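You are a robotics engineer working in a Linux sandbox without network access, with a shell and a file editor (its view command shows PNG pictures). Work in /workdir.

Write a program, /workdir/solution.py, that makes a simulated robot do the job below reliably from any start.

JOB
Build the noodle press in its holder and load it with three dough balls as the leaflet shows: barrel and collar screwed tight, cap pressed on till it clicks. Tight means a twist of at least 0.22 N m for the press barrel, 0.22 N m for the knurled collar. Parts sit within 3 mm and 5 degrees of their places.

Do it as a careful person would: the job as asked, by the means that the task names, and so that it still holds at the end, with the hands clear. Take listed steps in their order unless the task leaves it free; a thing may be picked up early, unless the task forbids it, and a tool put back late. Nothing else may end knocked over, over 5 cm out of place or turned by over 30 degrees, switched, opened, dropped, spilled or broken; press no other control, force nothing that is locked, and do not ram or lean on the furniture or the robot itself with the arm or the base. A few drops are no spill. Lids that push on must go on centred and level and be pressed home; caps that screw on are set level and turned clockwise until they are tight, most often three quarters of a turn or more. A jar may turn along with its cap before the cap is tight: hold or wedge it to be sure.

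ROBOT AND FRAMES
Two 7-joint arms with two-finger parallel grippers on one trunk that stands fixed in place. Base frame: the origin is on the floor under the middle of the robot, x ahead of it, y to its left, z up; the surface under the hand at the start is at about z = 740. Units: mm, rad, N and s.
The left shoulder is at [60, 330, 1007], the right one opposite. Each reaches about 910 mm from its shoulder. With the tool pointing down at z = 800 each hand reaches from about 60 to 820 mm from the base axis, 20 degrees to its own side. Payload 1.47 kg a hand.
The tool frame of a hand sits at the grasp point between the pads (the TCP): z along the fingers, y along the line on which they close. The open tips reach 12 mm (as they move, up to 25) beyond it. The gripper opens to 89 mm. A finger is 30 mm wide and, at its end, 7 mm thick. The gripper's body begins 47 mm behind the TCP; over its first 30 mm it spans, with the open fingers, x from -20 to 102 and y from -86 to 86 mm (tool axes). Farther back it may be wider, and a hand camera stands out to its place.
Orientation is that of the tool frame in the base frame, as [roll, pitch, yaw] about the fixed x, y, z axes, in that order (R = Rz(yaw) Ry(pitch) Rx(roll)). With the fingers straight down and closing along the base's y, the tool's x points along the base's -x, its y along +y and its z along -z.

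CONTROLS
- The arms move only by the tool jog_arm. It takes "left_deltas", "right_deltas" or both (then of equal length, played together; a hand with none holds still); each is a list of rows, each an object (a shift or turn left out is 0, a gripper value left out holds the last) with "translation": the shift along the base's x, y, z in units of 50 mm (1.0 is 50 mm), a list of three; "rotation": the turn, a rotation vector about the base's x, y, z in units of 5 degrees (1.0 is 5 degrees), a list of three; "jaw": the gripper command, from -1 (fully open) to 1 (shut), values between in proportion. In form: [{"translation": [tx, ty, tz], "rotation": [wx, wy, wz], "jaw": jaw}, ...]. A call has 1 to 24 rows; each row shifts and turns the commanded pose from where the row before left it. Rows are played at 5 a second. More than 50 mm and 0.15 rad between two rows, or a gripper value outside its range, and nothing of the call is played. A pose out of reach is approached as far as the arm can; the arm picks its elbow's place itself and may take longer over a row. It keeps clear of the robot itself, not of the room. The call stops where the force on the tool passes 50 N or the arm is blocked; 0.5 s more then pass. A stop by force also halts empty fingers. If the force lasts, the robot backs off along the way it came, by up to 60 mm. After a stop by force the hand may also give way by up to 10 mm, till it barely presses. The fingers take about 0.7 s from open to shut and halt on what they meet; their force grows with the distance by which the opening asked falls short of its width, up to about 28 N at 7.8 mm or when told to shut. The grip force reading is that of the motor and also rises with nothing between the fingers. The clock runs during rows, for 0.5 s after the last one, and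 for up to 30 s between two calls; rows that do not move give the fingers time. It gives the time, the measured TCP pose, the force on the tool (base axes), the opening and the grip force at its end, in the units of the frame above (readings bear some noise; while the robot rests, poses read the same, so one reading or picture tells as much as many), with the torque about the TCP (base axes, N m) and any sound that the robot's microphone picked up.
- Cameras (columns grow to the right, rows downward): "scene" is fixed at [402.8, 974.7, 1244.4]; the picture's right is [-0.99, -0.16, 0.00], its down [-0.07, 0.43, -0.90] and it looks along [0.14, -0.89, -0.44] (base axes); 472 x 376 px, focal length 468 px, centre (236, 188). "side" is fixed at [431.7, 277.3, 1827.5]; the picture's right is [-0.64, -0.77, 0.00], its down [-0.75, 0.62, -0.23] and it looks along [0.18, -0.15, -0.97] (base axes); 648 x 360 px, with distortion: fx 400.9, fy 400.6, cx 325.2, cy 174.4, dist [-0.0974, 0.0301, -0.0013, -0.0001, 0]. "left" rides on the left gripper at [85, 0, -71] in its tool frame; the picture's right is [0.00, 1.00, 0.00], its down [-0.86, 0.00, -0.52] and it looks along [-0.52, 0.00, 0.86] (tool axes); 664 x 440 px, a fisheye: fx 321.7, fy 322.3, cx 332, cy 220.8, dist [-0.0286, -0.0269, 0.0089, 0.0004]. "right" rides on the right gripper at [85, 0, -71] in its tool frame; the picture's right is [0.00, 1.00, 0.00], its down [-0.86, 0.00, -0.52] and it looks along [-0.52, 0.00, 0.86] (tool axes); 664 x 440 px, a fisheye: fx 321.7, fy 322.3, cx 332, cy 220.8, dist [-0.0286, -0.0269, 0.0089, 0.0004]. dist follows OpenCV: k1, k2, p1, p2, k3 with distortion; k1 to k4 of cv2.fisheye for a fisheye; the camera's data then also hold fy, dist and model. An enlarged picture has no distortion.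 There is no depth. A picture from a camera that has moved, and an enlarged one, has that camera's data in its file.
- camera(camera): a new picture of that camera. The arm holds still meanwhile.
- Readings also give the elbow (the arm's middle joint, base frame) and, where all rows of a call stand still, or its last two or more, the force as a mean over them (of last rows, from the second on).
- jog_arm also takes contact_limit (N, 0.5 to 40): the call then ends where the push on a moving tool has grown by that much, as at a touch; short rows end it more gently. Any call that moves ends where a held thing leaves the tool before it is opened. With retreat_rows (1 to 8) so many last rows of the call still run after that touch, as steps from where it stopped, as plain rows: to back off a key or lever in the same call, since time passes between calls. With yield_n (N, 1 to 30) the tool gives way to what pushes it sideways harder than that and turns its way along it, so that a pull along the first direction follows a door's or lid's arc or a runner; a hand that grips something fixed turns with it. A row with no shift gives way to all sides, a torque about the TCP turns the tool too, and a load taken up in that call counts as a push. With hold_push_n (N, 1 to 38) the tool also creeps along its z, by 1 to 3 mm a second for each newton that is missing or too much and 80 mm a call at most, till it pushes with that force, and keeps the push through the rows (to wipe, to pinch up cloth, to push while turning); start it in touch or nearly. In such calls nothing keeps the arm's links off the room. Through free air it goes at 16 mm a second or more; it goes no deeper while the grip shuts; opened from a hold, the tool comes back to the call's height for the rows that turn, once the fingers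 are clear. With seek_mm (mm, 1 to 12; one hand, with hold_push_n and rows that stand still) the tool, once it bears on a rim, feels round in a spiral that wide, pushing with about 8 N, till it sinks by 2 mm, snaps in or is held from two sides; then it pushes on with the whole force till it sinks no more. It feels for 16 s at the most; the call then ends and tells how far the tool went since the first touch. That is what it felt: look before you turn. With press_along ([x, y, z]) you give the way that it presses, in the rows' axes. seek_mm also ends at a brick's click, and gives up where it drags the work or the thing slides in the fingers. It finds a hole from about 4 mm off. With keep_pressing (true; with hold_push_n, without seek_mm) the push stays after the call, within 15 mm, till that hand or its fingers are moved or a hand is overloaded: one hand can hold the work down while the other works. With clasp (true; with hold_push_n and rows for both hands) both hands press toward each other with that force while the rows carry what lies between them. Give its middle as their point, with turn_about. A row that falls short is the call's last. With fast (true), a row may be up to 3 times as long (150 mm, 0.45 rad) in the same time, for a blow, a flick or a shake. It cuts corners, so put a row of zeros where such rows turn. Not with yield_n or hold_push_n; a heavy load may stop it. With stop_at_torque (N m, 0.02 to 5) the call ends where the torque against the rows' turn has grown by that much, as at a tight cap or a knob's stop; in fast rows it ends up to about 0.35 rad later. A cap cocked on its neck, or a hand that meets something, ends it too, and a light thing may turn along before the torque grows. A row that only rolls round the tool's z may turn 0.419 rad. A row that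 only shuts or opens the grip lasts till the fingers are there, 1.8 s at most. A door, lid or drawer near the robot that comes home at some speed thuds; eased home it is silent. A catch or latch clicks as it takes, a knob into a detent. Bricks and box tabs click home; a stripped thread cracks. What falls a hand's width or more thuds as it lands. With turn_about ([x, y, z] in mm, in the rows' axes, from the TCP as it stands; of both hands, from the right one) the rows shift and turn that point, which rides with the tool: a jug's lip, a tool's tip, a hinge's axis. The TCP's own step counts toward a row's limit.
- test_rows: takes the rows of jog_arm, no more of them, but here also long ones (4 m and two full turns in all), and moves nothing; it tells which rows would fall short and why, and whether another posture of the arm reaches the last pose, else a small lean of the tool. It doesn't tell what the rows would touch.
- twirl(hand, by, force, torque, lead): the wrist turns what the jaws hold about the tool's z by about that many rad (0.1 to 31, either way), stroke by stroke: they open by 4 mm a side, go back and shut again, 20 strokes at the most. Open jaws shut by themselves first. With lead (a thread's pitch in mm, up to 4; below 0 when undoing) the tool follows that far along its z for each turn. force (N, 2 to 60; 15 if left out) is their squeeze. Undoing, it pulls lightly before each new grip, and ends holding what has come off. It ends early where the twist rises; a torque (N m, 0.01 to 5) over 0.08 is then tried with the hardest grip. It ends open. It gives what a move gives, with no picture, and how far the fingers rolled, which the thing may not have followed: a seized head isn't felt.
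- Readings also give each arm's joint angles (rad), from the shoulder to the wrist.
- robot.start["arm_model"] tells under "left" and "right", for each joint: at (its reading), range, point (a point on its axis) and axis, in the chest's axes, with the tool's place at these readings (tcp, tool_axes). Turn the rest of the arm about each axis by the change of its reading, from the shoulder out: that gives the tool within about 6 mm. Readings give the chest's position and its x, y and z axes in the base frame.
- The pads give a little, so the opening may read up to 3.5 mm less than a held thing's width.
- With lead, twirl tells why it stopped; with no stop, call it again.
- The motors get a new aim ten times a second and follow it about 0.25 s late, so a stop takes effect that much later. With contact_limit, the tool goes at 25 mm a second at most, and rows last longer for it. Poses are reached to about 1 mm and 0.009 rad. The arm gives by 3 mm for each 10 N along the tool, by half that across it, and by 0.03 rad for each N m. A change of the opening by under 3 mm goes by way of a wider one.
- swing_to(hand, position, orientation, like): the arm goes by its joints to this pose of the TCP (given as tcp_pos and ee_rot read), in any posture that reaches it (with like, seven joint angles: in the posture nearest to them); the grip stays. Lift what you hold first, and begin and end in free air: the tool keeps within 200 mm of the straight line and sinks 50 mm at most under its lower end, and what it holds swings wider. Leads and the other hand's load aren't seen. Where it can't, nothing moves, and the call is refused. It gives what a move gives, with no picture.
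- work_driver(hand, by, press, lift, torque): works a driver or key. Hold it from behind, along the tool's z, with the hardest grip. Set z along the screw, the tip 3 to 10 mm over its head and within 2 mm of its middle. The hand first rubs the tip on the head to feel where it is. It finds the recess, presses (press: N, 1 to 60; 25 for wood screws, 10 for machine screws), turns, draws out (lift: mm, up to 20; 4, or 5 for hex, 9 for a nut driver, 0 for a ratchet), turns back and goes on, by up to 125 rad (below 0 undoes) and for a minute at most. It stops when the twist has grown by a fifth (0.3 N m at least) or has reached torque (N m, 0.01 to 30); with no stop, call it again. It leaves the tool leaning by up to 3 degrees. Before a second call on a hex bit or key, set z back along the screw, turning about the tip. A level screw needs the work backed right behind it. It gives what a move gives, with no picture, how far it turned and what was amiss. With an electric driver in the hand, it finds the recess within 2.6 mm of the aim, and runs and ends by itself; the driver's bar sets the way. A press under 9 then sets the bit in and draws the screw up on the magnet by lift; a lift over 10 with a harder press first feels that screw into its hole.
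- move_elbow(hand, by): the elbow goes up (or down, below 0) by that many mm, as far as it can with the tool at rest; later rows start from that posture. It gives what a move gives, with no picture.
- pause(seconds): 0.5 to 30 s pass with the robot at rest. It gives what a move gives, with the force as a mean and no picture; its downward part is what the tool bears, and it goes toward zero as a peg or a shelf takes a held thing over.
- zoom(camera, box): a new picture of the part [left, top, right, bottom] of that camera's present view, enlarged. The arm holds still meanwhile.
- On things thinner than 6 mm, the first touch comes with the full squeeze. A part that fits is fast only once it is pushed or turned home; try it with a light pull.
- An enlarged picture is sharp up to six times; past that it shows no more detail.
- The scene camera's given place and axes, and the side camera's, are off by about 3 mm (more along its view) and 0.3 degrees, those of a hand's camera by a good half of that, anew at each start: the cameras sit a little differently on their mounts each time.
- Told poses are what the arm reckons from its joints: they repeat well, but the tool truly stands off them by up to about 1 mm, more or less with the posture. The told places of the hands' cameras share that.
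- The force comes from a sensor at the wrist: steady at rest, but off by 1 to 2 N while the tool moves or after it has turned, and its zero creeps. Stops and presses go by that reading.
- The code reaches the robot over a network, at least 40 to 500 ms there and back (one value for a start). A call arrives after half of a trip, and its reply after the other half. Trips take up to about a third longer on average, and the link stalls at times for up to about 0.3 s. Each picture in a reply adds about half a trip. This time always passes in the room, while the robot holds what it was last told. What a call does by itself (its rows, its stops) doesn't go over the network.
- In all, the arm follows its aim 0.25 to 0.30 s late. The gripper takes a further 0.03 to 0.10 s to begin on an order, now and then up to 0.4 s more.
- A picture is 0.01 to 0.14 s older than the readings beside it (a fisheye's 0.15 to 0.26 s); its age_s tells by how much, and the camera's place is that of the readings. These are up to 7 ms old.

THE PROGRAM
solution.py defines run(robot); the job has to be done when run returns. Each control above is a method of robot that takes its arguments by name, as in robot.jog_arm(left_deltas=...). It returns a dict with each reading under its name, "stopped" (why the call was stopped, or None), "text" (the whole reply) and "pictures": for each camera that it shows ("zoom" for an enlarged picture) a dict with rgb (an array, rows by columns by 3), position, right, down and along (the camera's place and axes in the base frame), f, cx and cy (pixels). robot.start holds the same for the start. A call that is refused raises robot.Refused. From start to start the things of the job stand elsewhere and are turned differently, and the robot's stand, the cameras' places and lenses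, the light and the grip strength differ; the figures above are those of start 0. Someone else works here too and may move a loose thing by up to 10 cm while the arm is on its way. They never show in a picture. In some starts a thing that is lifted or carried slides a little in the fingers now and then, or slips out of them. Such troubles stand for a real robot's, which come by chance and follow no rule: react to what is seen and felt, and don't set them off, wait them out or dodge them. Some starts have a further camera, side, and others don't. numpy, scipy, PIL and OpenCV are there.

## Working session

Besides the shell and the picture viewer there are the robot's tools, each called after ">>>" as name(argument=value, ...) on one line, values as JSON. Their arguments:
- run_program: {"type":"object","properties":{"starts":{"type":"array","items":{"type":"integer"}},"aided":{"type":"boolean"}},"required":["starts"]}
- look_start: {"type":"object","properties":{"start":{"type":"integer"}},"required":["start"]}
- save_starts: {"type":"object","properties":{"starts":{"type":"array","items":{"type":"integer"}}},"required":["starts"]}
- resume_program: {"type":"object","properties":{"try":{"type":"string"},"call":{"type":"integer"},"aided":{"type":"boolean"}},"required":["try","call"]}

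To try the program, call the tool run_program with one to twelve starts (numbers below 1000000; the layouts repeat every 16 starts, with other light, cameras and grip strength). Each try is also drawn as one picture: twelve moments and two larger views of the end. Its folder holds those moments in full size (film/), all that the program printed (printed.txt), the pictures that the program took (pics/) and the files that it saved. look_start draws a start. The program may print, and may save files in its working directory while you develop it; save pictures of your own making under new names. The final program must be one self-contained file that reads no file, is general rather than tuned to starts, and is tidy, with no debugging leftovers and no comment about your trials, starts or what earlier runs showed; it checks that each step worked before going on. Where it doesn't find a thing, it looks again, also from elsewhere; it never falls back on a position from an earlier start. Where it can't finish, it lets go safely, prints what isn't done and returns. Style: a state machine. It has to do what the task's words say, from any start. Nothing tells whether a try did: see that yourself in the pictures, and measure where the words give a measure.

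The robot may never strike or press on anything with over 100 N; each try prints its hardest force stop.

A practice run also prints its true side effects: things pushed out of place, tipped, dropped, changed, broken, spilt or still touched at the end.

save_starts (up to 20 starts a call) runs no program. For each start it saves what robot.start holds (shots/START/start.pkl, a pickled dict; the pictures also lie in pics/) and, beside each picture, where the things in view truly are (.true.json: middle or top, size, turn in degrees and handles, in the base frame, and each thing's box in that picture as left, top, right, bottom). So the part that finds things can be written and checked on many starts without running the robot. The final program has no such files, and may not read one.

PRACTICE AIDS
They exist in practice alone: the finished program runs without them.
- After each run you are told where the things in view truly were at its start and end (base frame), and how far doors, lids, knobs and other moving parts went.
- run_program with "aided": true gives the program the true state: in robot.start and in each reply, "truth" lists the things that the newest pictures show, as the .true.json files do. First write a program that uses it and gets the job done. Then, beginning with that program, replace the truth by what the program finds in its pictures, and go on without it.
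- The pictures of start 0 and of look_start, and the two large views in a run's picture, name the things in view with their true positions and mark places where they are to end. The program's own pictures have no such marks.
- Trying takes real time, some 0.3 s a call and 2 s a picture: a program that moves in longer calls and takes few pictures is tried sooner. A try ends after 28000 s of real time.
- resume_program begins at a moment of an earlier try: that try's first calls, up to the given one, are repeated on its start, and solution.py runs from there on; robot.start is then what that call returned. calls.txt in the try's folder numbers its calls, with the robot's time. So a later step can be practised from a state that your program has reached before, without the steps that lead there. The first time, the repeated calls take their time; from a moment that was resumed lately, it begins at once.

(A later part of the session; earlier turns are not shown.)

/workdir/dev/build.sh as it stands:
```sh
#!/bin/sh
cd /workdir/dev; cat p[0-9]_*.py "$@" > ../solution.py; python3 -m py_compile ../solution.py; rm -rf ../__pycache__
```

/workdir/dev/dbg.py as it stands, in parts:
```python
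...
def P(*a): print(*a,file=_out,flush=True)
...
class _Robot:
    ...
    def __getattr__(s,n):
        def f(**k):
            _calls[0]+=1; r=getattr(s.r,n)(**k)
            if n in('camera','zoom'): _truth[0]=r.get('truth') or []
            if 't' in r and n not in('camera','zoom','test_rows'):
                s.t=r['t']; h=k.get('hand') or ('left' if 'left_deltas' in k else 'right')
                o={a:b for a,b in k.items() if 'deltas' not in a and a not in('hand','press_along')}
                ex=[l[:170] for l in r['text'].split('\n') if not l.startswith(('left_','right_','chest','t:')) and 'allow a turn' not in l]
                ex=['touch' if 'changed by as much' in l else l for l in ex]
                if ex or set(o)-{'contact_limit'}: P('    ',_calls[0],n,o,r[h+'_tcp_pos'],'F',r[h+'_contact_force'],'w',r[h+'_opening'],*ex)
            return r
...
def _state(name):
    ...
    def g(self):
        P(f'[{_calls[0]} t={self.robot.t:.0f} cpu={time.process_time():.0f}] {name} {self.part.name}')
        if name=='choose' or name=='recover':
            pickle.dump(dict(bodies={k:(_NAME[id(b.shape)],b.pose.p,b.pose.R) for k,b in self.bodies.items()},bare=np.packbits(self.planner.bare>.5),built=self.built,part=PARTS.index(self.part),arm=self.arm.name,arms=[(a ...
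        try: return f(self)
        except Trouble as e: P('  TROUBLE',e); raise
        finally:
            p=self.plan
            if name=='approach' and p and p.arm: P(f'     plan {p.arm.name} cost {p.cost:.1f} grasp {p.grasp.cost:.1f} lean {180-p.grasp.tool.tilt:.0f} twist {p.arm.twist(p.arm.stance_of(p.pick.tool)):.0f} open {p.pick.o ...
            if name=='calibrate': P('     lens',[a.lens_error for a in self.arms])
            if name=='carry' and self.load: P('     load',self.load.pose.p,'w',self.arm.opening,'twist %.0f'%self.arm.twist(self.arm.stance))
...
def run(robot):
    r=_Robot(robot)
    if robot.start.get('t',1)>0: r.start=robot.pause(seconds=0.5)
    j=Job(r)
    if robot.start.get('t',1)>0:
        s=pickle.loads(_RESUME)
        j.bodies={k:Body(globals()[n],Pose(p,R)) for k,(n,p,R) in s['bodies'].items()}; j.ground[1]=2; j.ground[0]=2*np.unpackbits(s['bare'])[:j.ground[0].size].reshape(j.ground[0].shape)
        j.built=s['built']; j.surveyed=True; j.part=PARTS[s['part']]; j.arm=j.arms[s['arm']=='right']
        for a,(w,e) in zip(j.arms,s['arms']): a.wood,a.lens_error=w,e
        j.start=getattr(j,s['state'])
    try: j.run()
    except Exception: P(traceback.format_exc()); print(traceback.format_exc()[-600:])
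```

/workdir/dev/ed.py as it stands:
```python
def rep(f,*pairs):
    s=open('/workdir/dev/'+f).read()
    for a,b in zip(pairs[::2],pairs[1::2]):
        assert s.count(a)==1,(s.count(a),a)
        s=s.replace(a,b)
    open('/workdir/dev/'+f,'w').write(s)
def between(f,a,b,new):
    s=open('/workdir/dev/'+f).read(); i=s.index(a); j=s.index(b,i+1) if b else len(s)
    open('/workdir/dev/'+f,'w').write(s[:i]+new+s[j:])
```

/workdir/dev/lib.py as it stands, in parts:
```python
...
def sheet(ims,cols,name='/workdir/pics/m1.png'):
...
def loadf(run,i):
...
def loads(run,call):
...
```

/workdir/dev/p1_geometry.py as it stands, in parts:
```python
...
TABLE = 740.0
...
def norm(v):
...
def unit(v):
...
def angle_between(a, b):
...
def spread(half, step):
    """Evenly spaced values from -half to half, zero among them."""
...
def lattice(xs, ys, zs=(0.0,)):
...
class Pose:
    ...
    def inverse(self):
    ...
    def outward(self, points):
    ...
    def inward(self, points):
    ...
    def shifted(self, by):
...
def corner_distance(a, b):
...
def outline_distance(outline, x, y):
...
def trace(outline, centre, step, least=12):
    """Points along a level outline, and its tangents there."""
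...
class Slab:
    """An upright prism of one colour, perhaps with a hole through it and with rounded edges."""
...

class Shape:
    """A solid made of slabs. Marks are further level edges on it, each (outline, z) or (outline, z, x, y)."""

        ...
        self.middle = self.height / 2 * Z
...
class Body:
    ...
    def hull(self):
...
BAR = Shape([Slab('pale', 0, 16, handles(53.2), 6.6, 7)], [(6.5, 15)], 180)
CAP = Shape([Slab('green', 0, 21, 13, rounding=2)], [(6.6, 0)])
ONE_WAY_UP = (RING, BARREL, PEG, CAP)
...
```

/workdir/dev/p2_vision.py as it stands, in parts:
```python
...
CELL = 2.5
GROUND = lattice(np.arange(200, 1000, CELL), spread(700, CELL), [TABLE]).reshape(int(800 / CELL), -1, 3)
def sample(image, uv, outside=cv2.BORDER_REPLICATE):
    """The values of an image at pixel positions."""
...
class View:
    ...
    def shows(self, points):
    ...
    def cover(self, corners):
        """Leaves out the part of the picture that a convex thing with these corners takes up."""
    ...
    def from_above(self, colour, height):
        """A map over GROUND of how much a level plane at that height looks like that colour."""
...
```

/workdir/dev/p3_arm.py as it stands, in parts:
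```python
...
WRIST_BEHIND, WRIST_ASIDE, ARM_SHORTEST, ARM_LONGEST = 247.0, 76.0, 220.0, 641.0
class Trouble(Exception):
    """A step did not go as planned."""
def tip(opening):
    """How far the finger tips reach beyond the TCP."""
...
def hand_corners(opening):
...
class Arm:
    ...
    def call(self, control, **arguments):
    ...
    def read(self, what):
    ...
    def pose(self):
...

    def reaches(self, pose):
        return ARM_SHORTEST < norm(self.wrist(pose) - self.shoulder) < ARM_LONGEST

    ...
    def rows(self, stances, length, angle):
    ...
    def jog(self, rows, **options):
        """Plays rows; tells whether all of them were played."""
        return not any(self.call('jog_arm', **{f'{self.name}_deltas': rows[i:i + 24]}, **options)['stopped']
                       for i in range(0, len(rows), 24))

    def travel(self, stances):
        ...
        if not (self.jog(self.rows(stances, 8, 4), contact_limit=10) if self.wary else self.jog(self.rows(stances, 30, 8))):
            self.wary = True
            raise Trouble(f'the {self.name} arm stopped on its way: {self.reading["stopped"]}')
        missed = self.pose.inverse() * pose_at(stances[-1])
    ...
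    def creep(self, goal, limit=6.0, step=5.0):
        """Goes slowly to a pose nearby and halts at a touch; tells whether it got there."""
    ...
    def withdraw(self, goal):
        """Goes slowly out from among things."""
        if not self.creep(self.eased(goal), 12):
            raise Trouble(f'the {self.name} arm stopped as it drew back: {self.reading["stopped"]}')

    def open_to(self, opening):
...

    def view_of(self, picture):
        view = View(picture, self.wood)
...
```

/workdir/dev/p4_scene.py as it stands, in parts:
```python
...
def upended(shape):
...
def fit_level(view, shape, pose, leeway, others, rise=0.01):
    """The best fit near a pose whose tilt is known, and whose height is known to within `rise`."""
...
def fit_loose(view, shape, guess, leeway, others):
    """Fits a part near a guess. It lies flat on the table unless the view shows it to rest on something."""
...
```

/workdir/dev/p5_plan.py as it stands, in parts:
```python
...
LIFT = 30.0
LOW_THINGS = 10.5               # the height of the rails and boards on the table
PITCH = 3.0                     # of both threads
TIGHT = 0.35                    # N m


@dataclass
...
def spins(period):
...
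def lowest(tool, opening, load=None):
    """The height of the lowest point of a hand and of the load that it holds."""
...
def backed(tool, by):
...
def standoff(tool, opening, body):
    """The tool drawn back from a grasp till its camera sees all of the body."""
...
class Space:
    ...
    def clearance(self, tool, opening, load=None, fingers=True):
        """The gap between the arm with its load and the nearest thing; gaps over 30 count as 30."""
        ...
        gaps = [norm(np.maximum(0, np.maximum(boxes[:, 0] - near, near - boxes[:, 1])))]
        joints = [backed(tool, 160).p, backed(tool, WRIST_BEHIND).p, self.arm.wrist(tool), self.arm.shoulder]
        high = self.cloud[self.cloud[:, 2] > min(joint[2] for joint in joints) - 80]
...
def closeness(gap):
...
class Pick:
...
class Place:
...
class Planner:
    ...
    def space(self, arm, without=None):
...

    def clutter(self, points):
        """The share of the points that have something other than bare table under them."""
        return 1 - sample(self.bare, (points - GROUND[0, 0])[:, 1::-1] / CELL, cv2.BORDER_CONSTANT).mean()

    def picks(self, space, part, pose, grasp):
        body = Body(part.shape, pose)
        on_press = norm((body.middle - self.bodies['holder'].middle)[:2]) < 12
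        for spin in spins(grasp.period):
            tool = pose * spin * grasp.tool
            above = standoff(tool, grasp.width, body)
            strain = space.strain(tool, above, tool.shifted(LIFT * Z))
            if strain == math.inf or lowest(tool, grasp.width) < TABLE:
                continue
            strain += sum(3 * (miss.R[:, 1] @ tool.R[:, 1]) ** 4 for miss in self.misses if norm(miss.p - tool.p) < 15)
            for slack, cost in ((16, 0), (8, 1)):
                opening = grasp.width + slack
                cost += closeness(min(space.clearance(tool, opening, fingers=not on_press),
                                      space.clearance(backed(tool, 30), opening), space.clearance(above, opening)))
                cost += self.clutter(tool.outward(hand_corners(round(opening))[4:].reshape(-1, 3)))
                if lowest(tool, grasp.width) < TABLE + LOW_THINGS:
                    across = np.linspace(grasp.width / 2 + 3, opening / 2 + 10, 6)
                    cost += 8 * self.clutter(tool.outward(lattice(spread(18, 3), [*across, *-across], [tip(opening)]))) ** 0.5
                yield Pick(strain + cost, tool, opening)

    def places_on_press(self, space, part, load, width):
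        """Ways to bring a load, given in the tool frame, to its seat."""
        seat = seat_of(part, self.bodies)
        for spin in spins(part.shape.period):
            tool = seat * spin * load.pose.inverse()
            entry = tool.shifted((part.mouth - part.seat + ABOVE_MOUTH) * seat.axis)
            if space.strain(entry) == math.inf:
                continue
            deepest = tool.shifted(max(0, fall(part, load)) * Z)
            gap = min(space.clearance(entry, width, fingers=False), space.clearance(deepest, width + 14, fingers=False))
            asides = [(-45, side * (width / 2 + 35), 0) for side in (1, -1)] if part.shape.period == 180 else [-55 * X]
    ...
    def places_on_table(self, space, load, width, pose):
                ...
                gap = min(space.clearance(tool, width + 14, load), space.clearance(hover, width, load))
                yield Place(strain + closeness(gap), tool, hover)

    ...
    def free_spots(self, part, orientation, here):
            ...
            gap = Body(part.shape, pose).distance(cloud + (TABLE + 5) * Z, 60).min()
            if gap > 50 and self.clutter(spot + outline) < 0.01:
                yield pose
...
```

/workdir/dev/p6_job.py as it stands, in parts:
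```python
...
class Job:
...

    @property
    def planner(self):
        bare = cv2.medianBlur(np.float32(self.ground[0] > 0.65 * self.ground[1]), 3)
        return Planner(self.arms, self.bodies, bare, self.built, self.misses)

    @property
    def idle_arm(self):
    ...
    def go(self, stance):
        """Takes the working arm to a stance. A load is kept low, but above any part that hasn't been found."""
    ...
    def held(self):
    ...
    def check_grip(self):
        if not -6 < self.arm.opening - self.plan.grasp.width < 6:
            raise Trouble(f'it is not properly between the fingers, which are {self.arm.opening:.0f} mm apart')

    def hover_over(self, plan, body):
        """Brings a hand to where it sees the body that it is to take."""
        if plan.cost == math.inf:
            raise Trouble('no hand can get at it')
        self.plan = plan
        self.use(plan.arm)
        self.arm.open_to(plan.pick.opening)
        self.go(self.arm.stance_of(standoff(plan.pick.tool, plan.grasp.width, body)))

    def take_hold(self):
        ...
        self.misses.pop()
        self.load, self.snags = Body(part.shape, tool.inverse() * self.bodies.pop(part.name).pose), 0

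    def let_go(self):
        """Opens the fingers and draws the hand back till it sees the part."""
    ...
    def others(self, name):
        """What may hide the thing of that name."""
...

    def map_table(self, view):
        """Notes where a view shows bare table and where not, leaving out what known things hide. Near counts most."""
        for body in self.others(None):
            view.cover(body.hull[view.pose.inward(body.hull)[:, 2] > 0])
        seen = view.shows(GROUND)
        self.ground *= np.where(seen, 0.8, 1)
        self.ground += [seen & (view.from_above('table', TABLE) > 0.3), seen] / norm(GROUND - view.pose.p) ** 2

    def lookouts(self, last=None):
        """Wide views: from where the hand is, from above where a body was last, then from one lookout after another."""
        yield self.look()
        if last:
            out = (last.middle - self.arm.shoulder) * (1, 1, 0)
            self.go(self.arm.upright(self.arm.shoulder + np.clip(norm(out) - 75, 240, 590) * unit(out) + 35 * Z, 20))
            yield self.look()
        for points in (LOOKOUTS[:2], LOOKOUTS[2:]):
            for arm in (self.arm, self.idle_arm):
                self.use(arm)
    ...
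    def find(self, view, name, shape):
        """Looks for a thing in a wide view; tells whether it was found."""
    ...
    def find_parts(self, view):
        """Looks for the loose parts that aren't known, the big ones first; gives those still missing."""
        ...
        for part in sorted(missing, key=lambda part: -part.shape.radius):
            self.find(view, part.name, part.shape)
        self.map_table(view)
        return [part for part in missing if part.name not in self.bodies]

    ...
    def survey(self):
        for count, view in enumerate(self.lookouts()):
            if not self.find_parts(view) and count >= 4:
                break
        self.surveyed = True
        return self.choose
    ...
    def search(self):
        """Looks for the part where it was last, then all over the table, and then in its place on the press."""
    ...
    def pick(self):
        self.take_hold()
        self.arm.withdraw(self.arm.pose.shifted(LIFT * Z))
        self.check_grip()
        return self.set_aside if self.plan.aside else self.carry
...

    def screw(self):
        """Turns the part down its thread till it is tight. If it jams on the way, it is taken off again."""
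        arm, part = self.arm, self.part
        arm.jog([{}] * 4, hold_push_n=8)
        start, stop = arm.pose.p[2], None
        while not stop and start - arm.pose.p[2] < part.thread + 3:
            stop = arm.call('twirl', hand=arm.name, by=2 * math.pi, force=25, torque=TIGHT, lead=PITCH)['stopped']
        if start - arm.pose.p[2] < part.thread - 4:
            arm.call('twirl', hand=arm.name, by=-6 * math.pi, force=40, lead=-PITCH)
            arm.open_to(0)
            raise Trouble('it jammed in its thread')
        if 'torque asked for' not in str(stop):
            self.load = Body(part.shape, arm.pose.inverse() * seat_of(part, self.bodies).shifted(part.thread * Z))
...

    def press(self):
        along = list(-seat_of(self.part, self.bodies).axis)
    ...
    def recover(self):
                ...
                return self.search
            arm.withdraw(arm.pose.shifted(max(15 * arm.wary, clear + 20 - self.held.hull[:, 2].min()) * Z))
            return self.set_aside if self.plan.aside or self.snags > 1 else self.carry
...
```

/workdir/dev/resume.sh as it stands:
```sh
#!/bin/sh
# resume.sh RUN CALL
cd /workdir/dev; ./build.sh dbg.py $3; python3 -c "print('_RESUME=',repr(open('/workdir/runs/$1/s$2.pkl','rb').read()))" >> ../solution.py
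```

View /workdir/pics/m1.png

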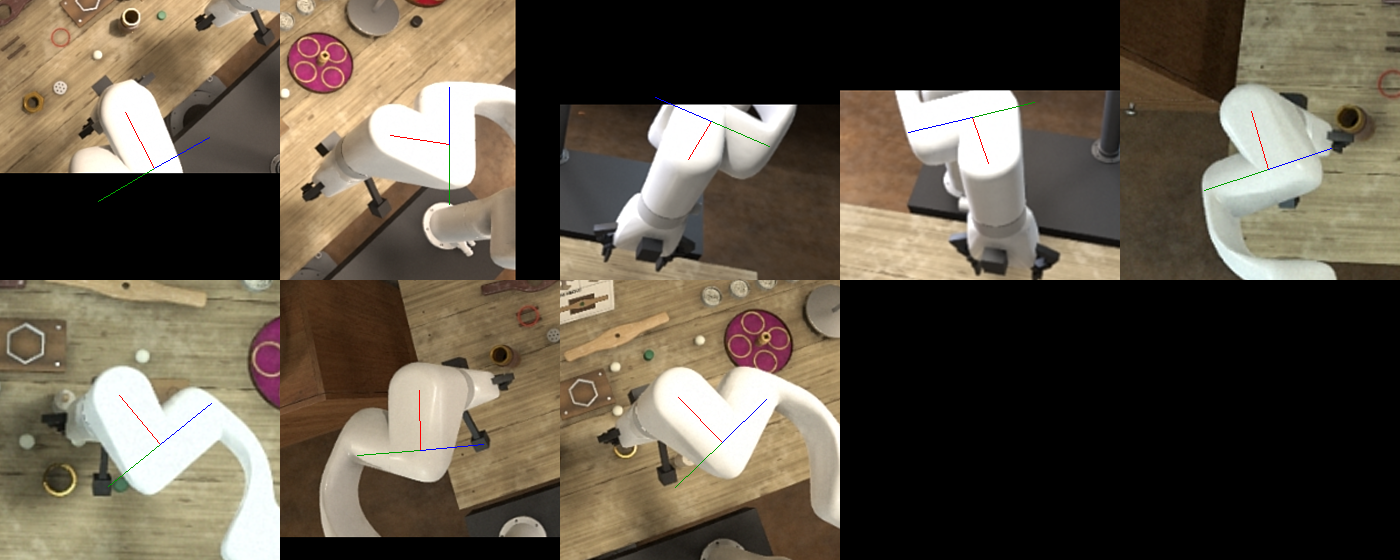

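```bash
cd /workdir/dev && python3 - <<'E'
from ed import *
rep('p1_geometry.py','''class Shape:''','''class Knob(Slab):
    """A slab that is rounded only at its top."""

    def distance(self, points):
        x, y, z = np.moveaxis(points, -1, 0)
        foot = corner_distance(outline_distance(self.outline, x, y), np.abs(z - self.low - 3) - 3)
        return np.minimum(super().distance(points), foot)

    def contours(self, step):
        return [(*trace(self.outline, self.low * Z, step), 0.0), *super().contours(step)[1:]]


class Shape:''',"CAP = Shape([Slab('green', 0, 21, 13, rounding=2)], [(6.6, 0)])","CAP = Shape([Knob('green', 0, 21, 13, rounding=3)], [(7.2, 0), (6.2, 1)])")
rep('p3_arm.py','''    def reaches(self, pose):''','''    def bones(self, pose):
        """A line from the hand to the shoulder that no part of the wrist or forearm is over 50 mm from."""
        behind, wrist = pose.p - WRIST_BEHIND * pose.axis, self.wrist(pose)
        outer = self.side * unit(np.cross(Z, wrist - self.shoulder))
        return [pose.p - 160 * pose.axis, behind, behind - 35 * outer, wrist - 35 * outer, wrist + 60 * outer, self.shoulder]

    def reaches(self, pose):''',
'''        """Plays rows; tells whether all of them were played."""
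        return not any(self.call('jog_arm', **{f'{self.name}_deltas': rows[i:i + 24]}, **options)['stopped']
                       for i in range(0, len(rows), 24))
''','''        """Plays rows; tells whether all of them were played with nothing in the way."""
        for first in range(0, len(rows), 24):
            self.call('jog_arm', **{f'{self.name}_deltas': rows[first:first + 24]}, **options)
            if self.hindrance:
                return False
        return True
''',
'''    @property
    def stance(self):''','''    @property
    def hindrance(self):
        return self.reading['stopped'] or 'it leant on something' * ('leant on' in self.reading['text'])

    @property
    def stance(self):''',
'''            self.wary = True
            raise Trouble(f'the {self.name} arm stopped on its way: {self.reading["stopped"]}')''','''            self.wary |= 'left the tool' not in self.hindrance
            raise Trouble(f'the {self.name} arm stopped on its way: {self.hindrance}')''',
'''drew back: {self.reading["stopped"]}')''','''drew back: {self.hindrance}')''')
rep('p5_plan.py',"joints = [backed(tool, 160).p, backed(tool, WRIST_BEHIND).p, self.arm.wrist(tool), self.arm.shoulder]","joints = self.arm.bones(tool)",
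"TIGHT = 0.35                    # N m\n","TIGHT = 0.35                    # N m\nHEAVIEST = 6.0                  # N; no part weighs as much\n")
between('p6_job.py','    def screw(self):','    def press(self):','''    def screw(self):
        """Turns the part down its whole thread till it is tight. Failing that, it is turned off again."""
        arm, whole = self.arm, self.part.thread / PITCH
        arm.jog([{}] * 4, hold_push_n=8)
        turns = arm.twirl(whole + 2, force=25, torque=TIGHT, lead=PITCH)
        if 'torque asked for' in arm.hindrance and turns > whole - 0.5:
            return self.release
        arm.twirl(-turns - 1, force=40, lead=-PITCH)
        arm.open_to(0)
        raise Trouble('it did not get tight at the end of its thread')

''')
rep('p3_arm.py','''    def view_of(self''','''    def twirl(self, most, **options):
        """Turns what the hand holds clockwise by up to that many turns, or back if below 0; gives the turns made."""
        turns = 0.0
        for _ in range(math.ceil(abs(most))):
            reply = self.call('twirl', hand=self.name, by=math.copysign(math.tau, most), **options)
            turns += reply['fingers rolled'] / math.tau
            if self.hindrance:
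                break
        return turns

    def view_of(self''')
rep('p6_job.py','''            raise Trouble(f'it is not properly between the fingers, which are {self.arm.opening:.0f} mm apart')
''','''            raise Trouble(f'it is not properly between the fingers, which are {self.arm.opening:.0f} mm apart')

    def lift(self, height):
        """Raises the load. If more than one part comes up with it, all is set back and let go."""
        arm, low = self.arm, self.arm.pose
        arm.withdraw(low.shifted(height * Z))
        if arm.read('contact_force')[2] < -HEAVIEST:
            arm.creep(low, 12, 2)
            self.let_go()
            raise Trouble('something else came up with it')
''',"        self.arm.withdraw(self.arm.pose.shifted(LIFT * Z))\n","        self.lift(LIFT)\n",
"arm.withdraw(arm.pose.shifted(max(15 * arm.wary, clear + 20 - self.held.hull[:, 2].min()) * Z))","self.lift(max(15 * arm.wary, clear + 20 - self.held.hull[:, 2].min()))")
rep('dbg.py',"and 'allow a turn' not in l]","and 'allow a turn' not in l and 'stops so far' not in l]",
"            if name=='calibrate'","            if name=='pick': P('     weight',self.arm.read('contact_force'))\n            if name=='calibrate'")
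E
cat > t25.py <<'E'
from lib import *
import re
for r in ('026_start15','022_start5','023_start11','026_start12'):
  for l in open(f'/workdir/runs/{r}/out.txt'):
    m=re.search(r'#(\d+) fit_loose CAP',l)
    if m:
        f=loadf(r,int(m[1])); s=fit_loose(f.view,CAP,*f.a); o=fit_level(f.view,CAP,s.pose*upended(CAP),2,f.a[2])
        print(m[1],'tilt %.0f/%d e %.2f ev %.0f vs %.0f'%(s.pose.tilt,f.ts[0]['tilt'] if f.ts else -1,s.edges,s.evidence,o.evidence),end=' | ')
E
python3 t25.py; grep -n "twirl" ../runs/026_start14/calls.txt | head -2; grep -rn "rolled" /workdir/runs/00*/printed.txt | head -3 | cut -c1-300
```

```text
16 tilt 0/0 e 0.98 ev 34 vs 24 | 89 tilt 0/0 e 0.89 ev 29 vs 17 | 90 tilt 180/180 e 0.96 ev 57 vs 36 | 91 tilt 180/180 e 0.90 ev 49 vs 21 | 92 tilt 180/180 e 0.82 ev 30 vs 1 | 93 tilt 180/180 e 0.91 ev 51 vs 24 | 94 tilt 180/180 e 0.83 ev 29 vs 3 | 95 tilt 180/180 e 0.92 ev 52 vs 25 | 96 tilt 180/180 e 0.77 ev 25 vs -3 | 97 tilt 180/180 e 0.92 ev 50 vs 24 | 98 tilt 180/180 e 0.92 ev 52 vs 21 | 99 tilt 180/180 e 0.84 ev 31 vs 6 | 100 tilt 180/180 e 0.91 ev 51 vs 19 | 101 tilt 180/180 e 0.86 ev 32 vs 8 | 108 tilt 180/180 e 0.92 ev 52 vs 24 | 109 tilt 180/180 e 0.95 ev 56 vs 29 | 110 tilt 0/180 e 0.00 ev -35 vs -61 | 111 tilt 180/180 e 0.90 ev 49 vs 19 | 112 tilt 180/180 e 0.93 ev 53 vs 24 | 133 tilt 180/180 e 0.94 ev 54 vs 25 | 134 tilt 180/180 e 0.95 ev 55 vs 23 | 135 tilt 180/180 e 0.93 ev 53 vs 24 | 154 tilt 0/0 e 0.31 ev -14 vs -35 | 155 tilt 0/0 e 0.96 ev 36 vs 24 | 156 tilt 0/0 e 0.10 ev -31 vs -47 | 157 tilt 0/0 e 0.95 ev 35 vs 25 | 19 tilt 0/0 e 0.99 ev 35 vs 20 | 93 tilt 0/0 e 0.98 ev 36 vs 19 | 98 tilt 5/4 e 0.99 ev 35 vs 20 | 99 tilt 4/4 e 0.99 ev 36 vs 22 | 16 tilt 0/0 e 0.98 ev 36 vs 20 | 46 tilt 0/0 e 0.94 ev 33 vs 25 | 49 tilt 0/0 e 0.98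 ev 35 vs 22 | 141 tilt 0/0 e 0.96 ev 34 vs 19 | 18 tilt 0/0 e 0.98 ev 34 vs 22 | 106 tilt 0/0 e 0.97 ev 34 vs 12 | 149:149 343.2 s twirl
150:150 372.6 s twirl
```

```bash
cd /workdir/dev && sed -i 's/j.ground\[1\]=2; j.ground\[0\]=2\*/j.ground[1]=2e-5; j.ground[0]=2e-5*/' dbg.py && ./resume.sh 026_start15 355; cat > show.sh <<'E'
#!/bin/sh
sed -n "/${2:-choose}/,\$p" /workdir/runs/$1/out.txt | grep -v '\] \(choose\|release\|check\|pick\|carry\)\| refine \| weight \| load \[' | sed 's/^ *//;s/jog_arm //;s/contact_limit/cl/;s/true tilt/tt/;s/fit_//;s/ cpu=[0-9]*//;s/  */ /g' | sed "s/'by': -*6.283185307179586, //;s/'force': 25, 'torque': 0.35, 'lead': 3.0//" | sed 's/; the commanded pose.*//;s/ tool went since the first touch//;s/it sank and bears again.*/sank/' | cut -c1-${3:-170}
E
```

```text
(no output)
```

>>> resume_program(try="026_start15", call=355, aided=true)

```text
start 15: the program ran to its end; ended at 975 s after 94 calls; force stops 0; side effects: none; picture: runs/027_start15/film.png
truly, at the start (base frame, mm): six-sided die ring middle [454.0, 160.0, 757.0], turned -7.0 degrees; seven-hole die middle [529.0, 388.0, 747.0], turned 154.0 degrees; rubber seal middle [534.0, 264.0, 742.0], turned 77.0 degrees; dark handle yoke middle [737.0, 193.0, 749.0], turned -90.0 degrees; stiff dough ball middle [498.0, 41.0, 754.0], turned 180.0 degrees; stiff dough ball middle [624.0, -201.0, 754.0], turned 153.0 degrees; stiff dough ball middle [594.0, -148.0, 754.0], turned 11.0 degrees; plunger peg middle [462.0, -134.0, 792.0], turned -19.0 degrees; pale plunger bar middle [743.0, -148.0, 748.0], turned -91.0 degrees; press barrel middle [571.0, 174.0, 803.0], turned -132.0 degrees; knurled collar middle [410.0, 0.0, 747.0], turned 2.0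 degrees; plunger cap middle [653.0, -253.0, 750.0], turned 30.0 degrees
truly, at the end (base frame, mm): six-sided die ring middle [595.0, 20.0, 771.0], turned -30.0 degrees; seven-hole die middle [596.0, 20.0, 789.0], turned -148.0 degrees; rubber seal middle [596.0, 20.0, 776.0], turned 61.0 degrees; dark handle yoke middle [596.0, 19.0, 880.0], turned -91.0 degrees; stiff dough ball middle [592.0, 23.0, 836.0], turned 67.0 degrees; stiff dough ball middle [597.0, 15.0, 862.0], turned 89.0 degrees; stiff dough ball middle [599.0, 17.0, 810.0], turned -32.0 degrees; plunger peg middle [594.0, 21.0, 929.0], turned -4.0 degrees; pale plunger bar middle [593.0, 21.0, 959.0], turned -90.0 degrees; press barrel middle [595.0, 20.0, 842.0], turned -66.0 degrees; knurled collar middle [595.0, 20.0, 896.0], turned -21.0 degrees; plunger cap middle [646.0, -355.0, 753.0], turned 151.0 degrees
cap: the fingers met something on the way down
cap: the fingers met something on the way down
cap: the fingers met something on the way down
cap: the fingers met something on the way down
cap: the fingers met something on the way down
cap: the fingers met something on the way down
cap: the fingers met something on the way down
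cap: the fingers met something on the way down
cap: the fingers met something on the way down
cap: the fingers met something on the way down
Not done: cap
```

```bash
cd /workdir/dev && ./show.sh 027_start15 recover 170 | head -64
```

```text
[2 t=0] recover cap
[2 t=0] search cap
#0 loose CAP [ 797.4 -154.9 750.5] tilt 180.0 yaw 180.0 e 0.96 c 0.91 err [ 1.4 -0.9 -0.5] tt 180 yaw 118.0
[4 t=0] approach cap
#1 loose CAP [ 796.1 -155.0 750.5] tilt 180.0 yaw 180.0 e 0.90 c 1.00 err [ 0.1 -1.0 -0.5] tt 180 yaw 118.0
plan right cost 18.0 grasp 4.5 lean 120 twist 156 open 42 aside
[15 t=844] set_aside cap
#3 freely CAP [ 650.3 -361.1 780.9] tilt 100.8 yaw 168.3 e 0.87 c 0.62 err [-0.7 -1.1 -2.1] tt 90 yaw 150.0
19 {'cl': 3} [658.7, -343.6, 771.0] F [-0.2, -0.1, 0.2] w 26.1 touch
#4 loose CAP [ 646.3 -354.1 753.0] tilt 90.0 yaw 150.1 e 0.82 c 0.86 err [ 0.3 0.9 -0.0] tt 88 yaw 151.0
[23 t=858] approach cap
#5 loose CAP [ 646.2 -354.8 753.0] tilt 90.0 yaw 150.6 e 0.93 c 1.00 err [0.2 0.2 0.0] tt 88 yaw 151.0
plan right cost 2.8 grasp 2.1 lean 30 twist 93 open 42 
27 {'cl': 4} [614.9, -408.4, 791.7] F [0.1, 0.1, 0.0] w 41.9 touch
TROUBLE the fingers met something on the way down
[27 t=867] recover cap
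[29 t=872] search cap
#6 loose CAP [ 646.2 -355.1 753.0] tilt 90.0 yaw 150.5 e 0.97 c 1.00 err [ 0.2 -0.1 -0.0] tt 88 yaw 151.0
[30 t=872] approach cap
#7 loose CAP [ 646.1 -354.9 753.0] tilt 90.0 yaw 150.5 e 0.95 c 0.99 err [0.1 0.1 0.0] tt 88 yaw 151.0
plan right cost 5.8 grasp 2.1 lean 30 twist 94 open 42 
34 {'cl': 4} [623.4, -394.8, 781.5] F [-0.2, 0.8, 0.1] w 41.9 touch
TROUBLE the fingers met something on the way down
[34 t=878] recover cap
[36 t=882] search cap
#8 loose CAP [ 646.2 -355.5 753.0] tilt 90.0 yaw 150.5 e 0.95 c 0.99 err [ 0.2 -0.5 0.0] tt 88 yaw 151.0
[37 t=882] approach cap
#9 loose CAP [ 646.0 -356.1 753.0] tilt 90.0 yaw 150.3 e 0.94 c 0.96 err [ 0.0 -1.1 0.0] tt 88 yaw 151.0
plan right cost 8.8 grasp 2.1 lean 30 twist 94 open 42 
41 {'cl': 4} [625.9, -391.8, 779.1] F [0.8, 1.1, 1.2] w 41.9 touch
TROUBLE the fingers met something on the way down
[41 t=889] recover cap
[43 t=893] search cap
#10 loose CAP [ 646.4 -354.8 753.0] tilt 90.0 yaw 150.3 e 0.94 c 0.99 err [0.4 0.2 0.0] tt 88 yaw 151.0
[44 t=893] approach cap
#11 loose CAP [ 646.4 -355.0 753.0] tilt 90.0 yaw 150.4 e 0.94 c 0.96 err [0.4 0.0 0.0] tt 88 yaw 151.0
plan right cost 12.1 grasp 2.1 lean 30 twist 94 open 42 
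48 {'cl': 4} [627.8, -389.8, 779.3] F [1.1, 0.2, 1.1] w 41.9 touch
TROUBLE the fingers met something on the way down
[48 t=899] recover cap
[50 t=903] search cap
#12 loose CAP [ 646.1 -355.0 753.0] tilt 90.0 yaw 150.5 e 0.96 c 0.99 err [ 0.1 -0.0 -0.0] tt 88 yaw 151.0
[51 t=903] approach cap
#13 loose CAP [ 646.4 -354.3 753.0] tilt 90.0 yaw 150.5 e 0.94 c 0.97 err [0.4 0.7 0.0] tt 88 yaw 151.0
plan right cost 15.2 grasp 2.1 lean 30 twist 94 open 42 
55 {'cl': 4} [626.8, -390.3, 779.3] F [0.0, 0.6, 1.2] w 41.9 touch
TROUBLE the fingers met something on the way down
[55 t=910] recover cap
[57 t=914] search cap
#14 loose CAP [ 646.0 -355.3 753.0] tilt 90.0 yaw 150.5 e 0.95 c 0.98 err [ 0.0 -0.3 0.0] tt 88 yaw 151.0
[58 t=914] approach cap
#15 loose CAP [ 646.2 -354.5 753.0] tilt 90.0 yaw 150.4 e 0.95 c 0.97 err [0.2 0.5 0.0] tt 88 yaw 151.0
plan right cost 18.8 grasp 2.1 lean 30 twist 94 open 42 
62 {'cl': 4} [627.3, -389.5, 778.9] F [0.0, 0.7, 0.8] w 41.9 touch
TROUBLE the fingers met something on the way down
[62 t=921] recover cap
[64 t=925] search cap
#16 loose CAP [ 646.0 -355.1 753.0] tilt 90.0 yaw 150.5 e 0.95 c 0.98 err [-0.0 -0.1 0.0] tt 88 yaw 151.0
[65 t=925] approach cap
#17 loose CAP [ 646.1 -354.6 753.0] tilt 90.0 yaw 150.6 e 0.92 c 0.98 err [0.1 0.4 0.0] tt 88 yaw 151.0
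plan right cost 21.8 grasp 2.1 lean 30 twist 93 open 42 
69 {'cl': 4} [624.2, -392.4, 780.2] F [-0.3, -0.2, -0.5] w 41.9 touch
TROUBLE the fingers met something on the way down
[69 t=931] recover cap
```

```bash
cd /workdir/dev && ls ../runs/027_start15/film | tr '\n' ' '; cat > t27.py <<'E'
from lib import *
import sys
ims=[]
for run,call in (('026_start15',355),('023_start9',356)):
    s=loads(run,call); bare=np.unpackbits(s['bare'])[:GROUND.shape[0]*GROUND.shape[1]].reshape(GROUND.shape[:2])
    im=np.dstack([bare*200+40]*3).astype(np.uint8)
    for b in s['bodies'].values():
        for p in ((b.hull-GROUND[0,0])/CELL).astype(int):
            if 0<=p[0]<320 and 0<=p[1]<im.shape[1]: im[p[0],p[1]]=(255,0,0)
    if call==355: cv2.circle(im,(int((700-355)/2.5),int(446/2.5)),5,(0,160,0),-1)
    ims.append(im[::-1,::-1])
sheet(ims,2)
E
python3 t27.py
```

```text
00_0s.png 01_40s.png 02_64s.png 03_101s.png 04_153s.png 05_193s.png 06_315s.png 07_389s.png 08_547s.png 09_750s.png 10_836s.png 11_975s.png 
```

View /workdir/pics/m1.png

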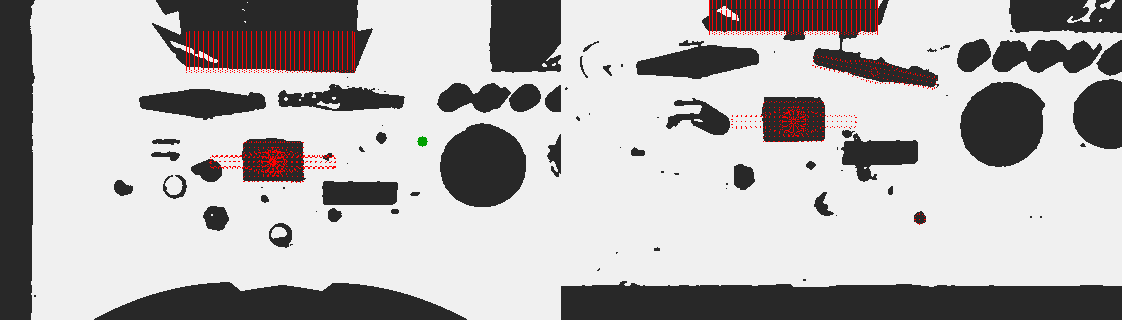

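```bash
cd /workdir/dev && python3 - <<'E'
from ed import *
between('p5_plan.py','    def clutter(self, points):','    def places_on_press','''    def clutter(self, points):
        """For each point, from 0 to 1, whether something other than bare table is under it."""
        return 1 - sample(self.bare, (points - GROUND[0, 0])[:, 1::-1] / CELL, cv2.BORDER_CONSTANT)

    def risk(self, tool, width, opening):
        """What it costs that a hand going in for a grasp may meet things whose shapes aren't known."""
        corners = hand_corners(round(opening))[6:].reshape(-1, 3)
        body = np.concatenate([backed(tool, by).outward(corners) for by in (0, 40, 80)])
        clutter = self.clutter(body)
        cost = clutter.mean() + 12 * (clutter * (body[:, 2] < TABLE + 55)).mean() ** 0.5
        if lowest(tool, width) < TABLE + LOW_THINGS:
            across = np.linspace(width / 2 + 3, opening / 2 + 10, 6)
            cost += 8 * self.clutter(tool.outward(lattice(spread(18, 3), [*across, *-across], [tip(opening)]))).mean() ** 0.5
        for miss in self.misses:
            if norm(miss.p - tool.p) < 25:
                cost += (miss.R[:, 1] @ tool.R[:, 1]) ** 4 * (1.5 + 3 * (angle_between(miss.axis, tool.axis) < 10))
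        return cost

    def picks(self, space, part, pose, grasp):
        body = Body(part.shape, pose)
        on_press = norm((body.middle - self.bodies['holder'].middle)[:2]) < 12
        for spin in spins(grasp.period):
            tool = pose * spin * grasp.tool
            above = standoff(tool, grasp.width, body)
            strain = space.strain(tool, above, tool.shifted(LIFT * Z))
            if strain == math.inf or lowest(tool, grasp.width) < TABLE:
                continue
            for slack, cost in ((16, 0), (8, 1)):
                opening = grasp.width + slack
                cost += closeness(min(space.clearance(tool, opening, fingers=not on_press),
                                      space.clearance(backed(tool, 30), opening), space.clearance(above, opening)))
                yield Pick(strain + cost + self.risk(tool, grasp.width, opening), tool, opening)

''')
rep('p5_plan.py',"yield Place(strain + closeness(gap), tool, hover)","yield Place(strain + closeness(gap) + self.risk(tool, width, width + 14), tool, hover)",
"self.clutter(spot + outline) < 0.01","self.clutter(spot + outline).mean() < 0.01")
between('p6_job.py','    def map_table(self, view):','    def lookouts','''    def map_table(self, view):
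        """Notes where a view shows bare table and where not, leaving out what known things hide. Near counts most."""
        for body in self.others(None):
            view.cover(body.hull[view.pose.inward(body.hull)[:, 2] > 0])
        seen = view.shows(GROUND)
        self.ground *= np.where(seen, 0.8, 1)
        self.ground += [seen & (view.from_above('table', TABLE) > 0.3), seen] / norm(GROUND - view.pose.p) ** 2

    def vacate(self, body):
        """Notes that the table is bare where a body lay flat on it."""
        foot = body.hull[body.hull[:, 2] < TABLE + 8]
        if len(foot) and min(body.pose.tilt % 90, -body.pose.tilt % 90) < 1:
            cells = cv2.convexHull(((foot - GROUND[0, 0])[:, 1::-1] / CELL).round().astype(np.int32))
            for layer in self.ground:
                cv2.fillConvexPoly(layer, cells, 300 ** -2)

''')
rep('p6_job.py',"""        self.load, self.snags = Body(part.shape, tool.inverse() * self.bodies.pop(part.name).pose), 0
""","""        self.vacate(self.bodies[part.name])
        self.load, self.snags = Body(part.shape, tool.inverse() * self.bodies.pop(part.name).pose), 0
""","""            self.find(view, part.name, part.shape)
        self.map_table(view)
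""","""            self.find(view, part.name, part.shape)
""","""        for count, view in enumerate(self.lookouts()):
            if not self.find_parts(view) and count >= 4:
                break
""","""        \"\"\"Finds the parts, and where the table is bare.\"\"\"
        views = []
        for view in self.lookouts():
            views.append(view)
            if not self.find_parts(view) and len(views) > 4:
                break
        for view in views:
            self.map_table(view)
""")
E
./resume.sh 026_start15 355
```

```text
(no output)
```

>>> resume_program(try="026_start15", call=355, aided=true)

```text
start 15: the program ran to its end; ended at 1804 s after 439 calls; force stops 0; side effects: none; picture: runs/028_start15/film.png
truly, at the start (base frame, mm): six-sided die ring middle [454.0, 160.0, 757.0], turned -7.0 degrees; seven-hole die middle [529.0, 388.0, 747.0], turned 154.0 degrees; rubber seal middle [534.0, 264.0, 742.0], turned 77.0 degrees; dark handle yoke middle [737.0, 193.0, 749.0], turned -90.0 degrees; stiff dough ball middle [498.0, 41.0, 754.0], turned 180.0 degrees; stiff dough ball middle [624.0, -201.0, 754.0], turned 153.0 degrees; stiff dough ball middle [594.0, -148.0, 754.0], turned 11.0 degrees; plunger peg middle [462.0, -134.0, 792.0], turned -19.0 degrees; pale plunger bar middle [743.0, -148.0, 748.0], turned -91.0 degrees; press barrel middle [571.0, 174.0, 803.0], turned -132.0 degrees; knurled collar middle [410.0, 0.0, 747.0], turned 2.0 degrees; plunger cap middle [653.0, -253.0, 750.0], turned 30.0 degrees
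truly, at the end (base frame, mm): six-sided die ring middle [595.0, 20.0, 771.0], turned -30.0 degrees; rubber seal middle [596.0, 20.0, 776.0], turned 61.0 degrees; dark handle yoke middle [596.0, 19.0, 880.0], turned -91.0 degrees; plunger peg middle [594.0, 20.0, 929.0], turned -4.0 degrees; pale plunger bar middle [592.0, 19.0, 959.0], turned -90.0 degrees; press barrel middle [595.0, 20.0, 842.0], turned -66.0 degrees; knurled collar middle [595.0, 20.0, 896.0], turned -21.0 degrees; plunger cap middle [587.0, -56.0, 978.0], turned 151.0 degrees; purple lined steaming tray middle [580.0, -495.0, 765.0], turned -96.0 degrees
cap: it is not seen in its place
cap: it is not seen in its place
Not done: cap
```

```bash
cd /workdir/dev && ./show.sh 028_start15 recover 170 | head -44
```

```text
[2 t=0] recover cap
[2 t=0] search cap
#0 loose CAP [ 484.0 -222.3 750.5] tilt 0.0 yaw 0.0 e 0.28 c 1.00 err [-105.0 -168.3 -260.5] tt 2 yaw 150.0
#1 loose CAP [ 468.7 -239.5 753.0] tilt 90.0 yaw -35.2 e 0.61 c 1.00 err [-120.3 -185.5 -258.0] tt 2 yaw 150.0
[5 t=0] approach cap
#2 loose CAP [ 473.1 -232.6 753.0] tilt 90.0 yaw -52.4 e 0.06 c 0.00 err [-113.9 -176.6 -225.0] tt 3 yaw 151.0
plan right cost 12.1 grasp 4.5 lean 60 twist 216 open 42 aside
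[8 t=835] search cap
#3 loose CAP [752.2 155.0 753.0] tilt 90.0 yaw -36.1 e 0.49 c 1.00 err [ 165.2 211.0 -225.0] tt 3 yaw 151.0
#4 loose CAP [749.1 150.6 753.0] tilt 90.0 yaw -36.2 e 0.49 c 1.00 err [ 162.1 206.6 -225.0] tt 3 yaw 151.0
#5 loose CAP [781.9 118.5 753.0] tilt 90.0 yaw -46.4 e 0.51 c 1.00 err [ 194.9 174.5 -225.0] tt 3 yaw 151.0
#6 loose CAP [782.2 185.2 753.0] tilt 90.0 yaw 103.8 e 0.31 c 1.00 err [ 195.2 241.2 -225.0] tt 3 yaw 151.0
#7 loose CAP [778.6 185.8 750.5] tilt 0.0 yaw 0.0 e 0.23 c 0.99 err [ 191.6 241.8 -227.5] tt 3 yaw 151.0
#8 loose CAP [ 807.5 -458.9 753.0] tilt 90.0 yaw 23.6 e 0.27 c 0.98 err [ 220.5 -402.9 -225.0] tt 3 yaw 151.0
#9 loose CAP [ 816.0 -479.8 750.5] tilt 0.0 yaw -0.0 e 0.17 c 0.94 err [ 229.0 -423.8 -227.5] tt 3 yaw 151.0
#10 loose CAP [ 789.0 -505.3 750.5] tilt 0.0 yaw -0.0 e 0.26 c 1.00 err [ 202.0 -449.3 -227.5] tt 3 yaw 151.0
#11 loose CAP [ 820.4 -482.8 753.0] tilt 90.0 yaw 29.4 e 0.27 c 0.94 err [ 233.4 -426.8 -225.0] tt 3 yaw 151.0
#12 loose CAP [ 789.3 -505.2 750.5] tilt 0.0 yaw -0.0 e 0.26 c 1.00 err [ 202.3 -449.2 -227.5] tt 3 yaw 151.0
[42 t=906] inspect cap
#13 freely CAP [600.7 24.6 976.5] tilt 5.0 yaw 89.8 e 0.26 c 0.00 err [13.7 80.6 -1.5] tt 3 yaw 151.0
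TROUBLE it is not seen in its place
[45 t=912] recover cap
[45 t=912] search cap
#14 loose CAP [ 544.1 -304.8 753.0] tilt 90.0 yaw -12.2 e 0.45 c 1.00 err [ -42.9 -248.8 -225.0] tt 3 yaw 151.0
#15 loose CAP [ 550.6 -284.7 760.3] tilt 15.1 yaw 0.5 e 0.32 c 0.97 err [ -36.4 -228.7 -217.7] tt 3 yaw 151.0
#16 loose CAP [ 581.5 -356.7 750.5] tilt 0.0 yaw -0.0 e 0.23 c 1.00 err [ -5.5 -300.7 -227.5] tt 3 yaw 151.0
#17 loose CAP [ 540.5 -339.1 759.5] tilt 20.4 yaw -1.6 e 0.30 c 0.94 err [ -46.5 -283.1 -218.5] tt 3 yaw 151.0
#18 loose CAP [ 537.8 -335.5 753.0] tilt 90.0 yaw -10.3 e 0.51 c 1.00 err [ -49.2 -279.5 -225.0] tt 3 yaw 151.0
#19 loose CAP [781.7 117.6 753.0] tilt 90.0 yaw -46.2 e 0.46 c 1.00 err [ 194.7 173.6 -225.0] tt 3 yaw 151.0
#20 loose CAP [743.0 142.8 762.2] tilt 87.4 yaw -36.2 e 0.68 c 1.00 err [ 156.0 198.8 -215.8] tt 3 yaw 151.0
[55 t=921] approach cap
#21 loose CAP [743.9 136.0 753.0] tilt 90.0 yaw 35.7 e 0.00 c 0.00 err [ 156.9 192.0 -225.0] tt 3 yaw 151.0
plan left cost 14.2 grasp 8.3 lean 90 twist 159 open 42 aside
[59 t=939] search cap
#22 loose CAP [ 780.5 -399.9 763.3] tilt 92.8 yaw 28.9 e 0.65 c 0.89 err [ 193.5 -343.9 -214.7] tt 3 yaw 151.0
[64 t=947] approach cap
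#23 loose CAP [ 780.6 -388.4 753.0] tilt 90.0 yaw 126.1 e 0.07 c 0.00 err [ 193.6 -332.4 -225.0] tt 3 yaw 151.0
plan right cost 6.5 grasp 2.1 lean 30 twist 133 open 42 
[68 t=962] search cap
#24 loose CAP [749.9 150.9 753.0] tilt 90.0 yaw -36.1 e 0.49 c 1.00 err [ 162.9 206.9 -225.0] tt 3 yaw 151.0
#25 loose CAP [764.4 170.6 753.0] tilt 90.0 yaw -37.2 e 0.54 c 1.00 err [ 177.4 226.6 -225.0] tt 3 yaw 151.0
#26 loose CAP [780.0 181.0 753.0] tilt 90.0 yaw 100.9 e 0.33 c 1.00 err [ 193.0 237.0 -225.0] tt 3 yaw 151.0
#27 loose CAP [774.6 110.9 761.6] tilt 91.9 yaw -46.2 e 0.65 c 1.00 err [ 187.6 166.9 -216.4] tt 3 yaw 151.0
[76 t=971] approach cap
```

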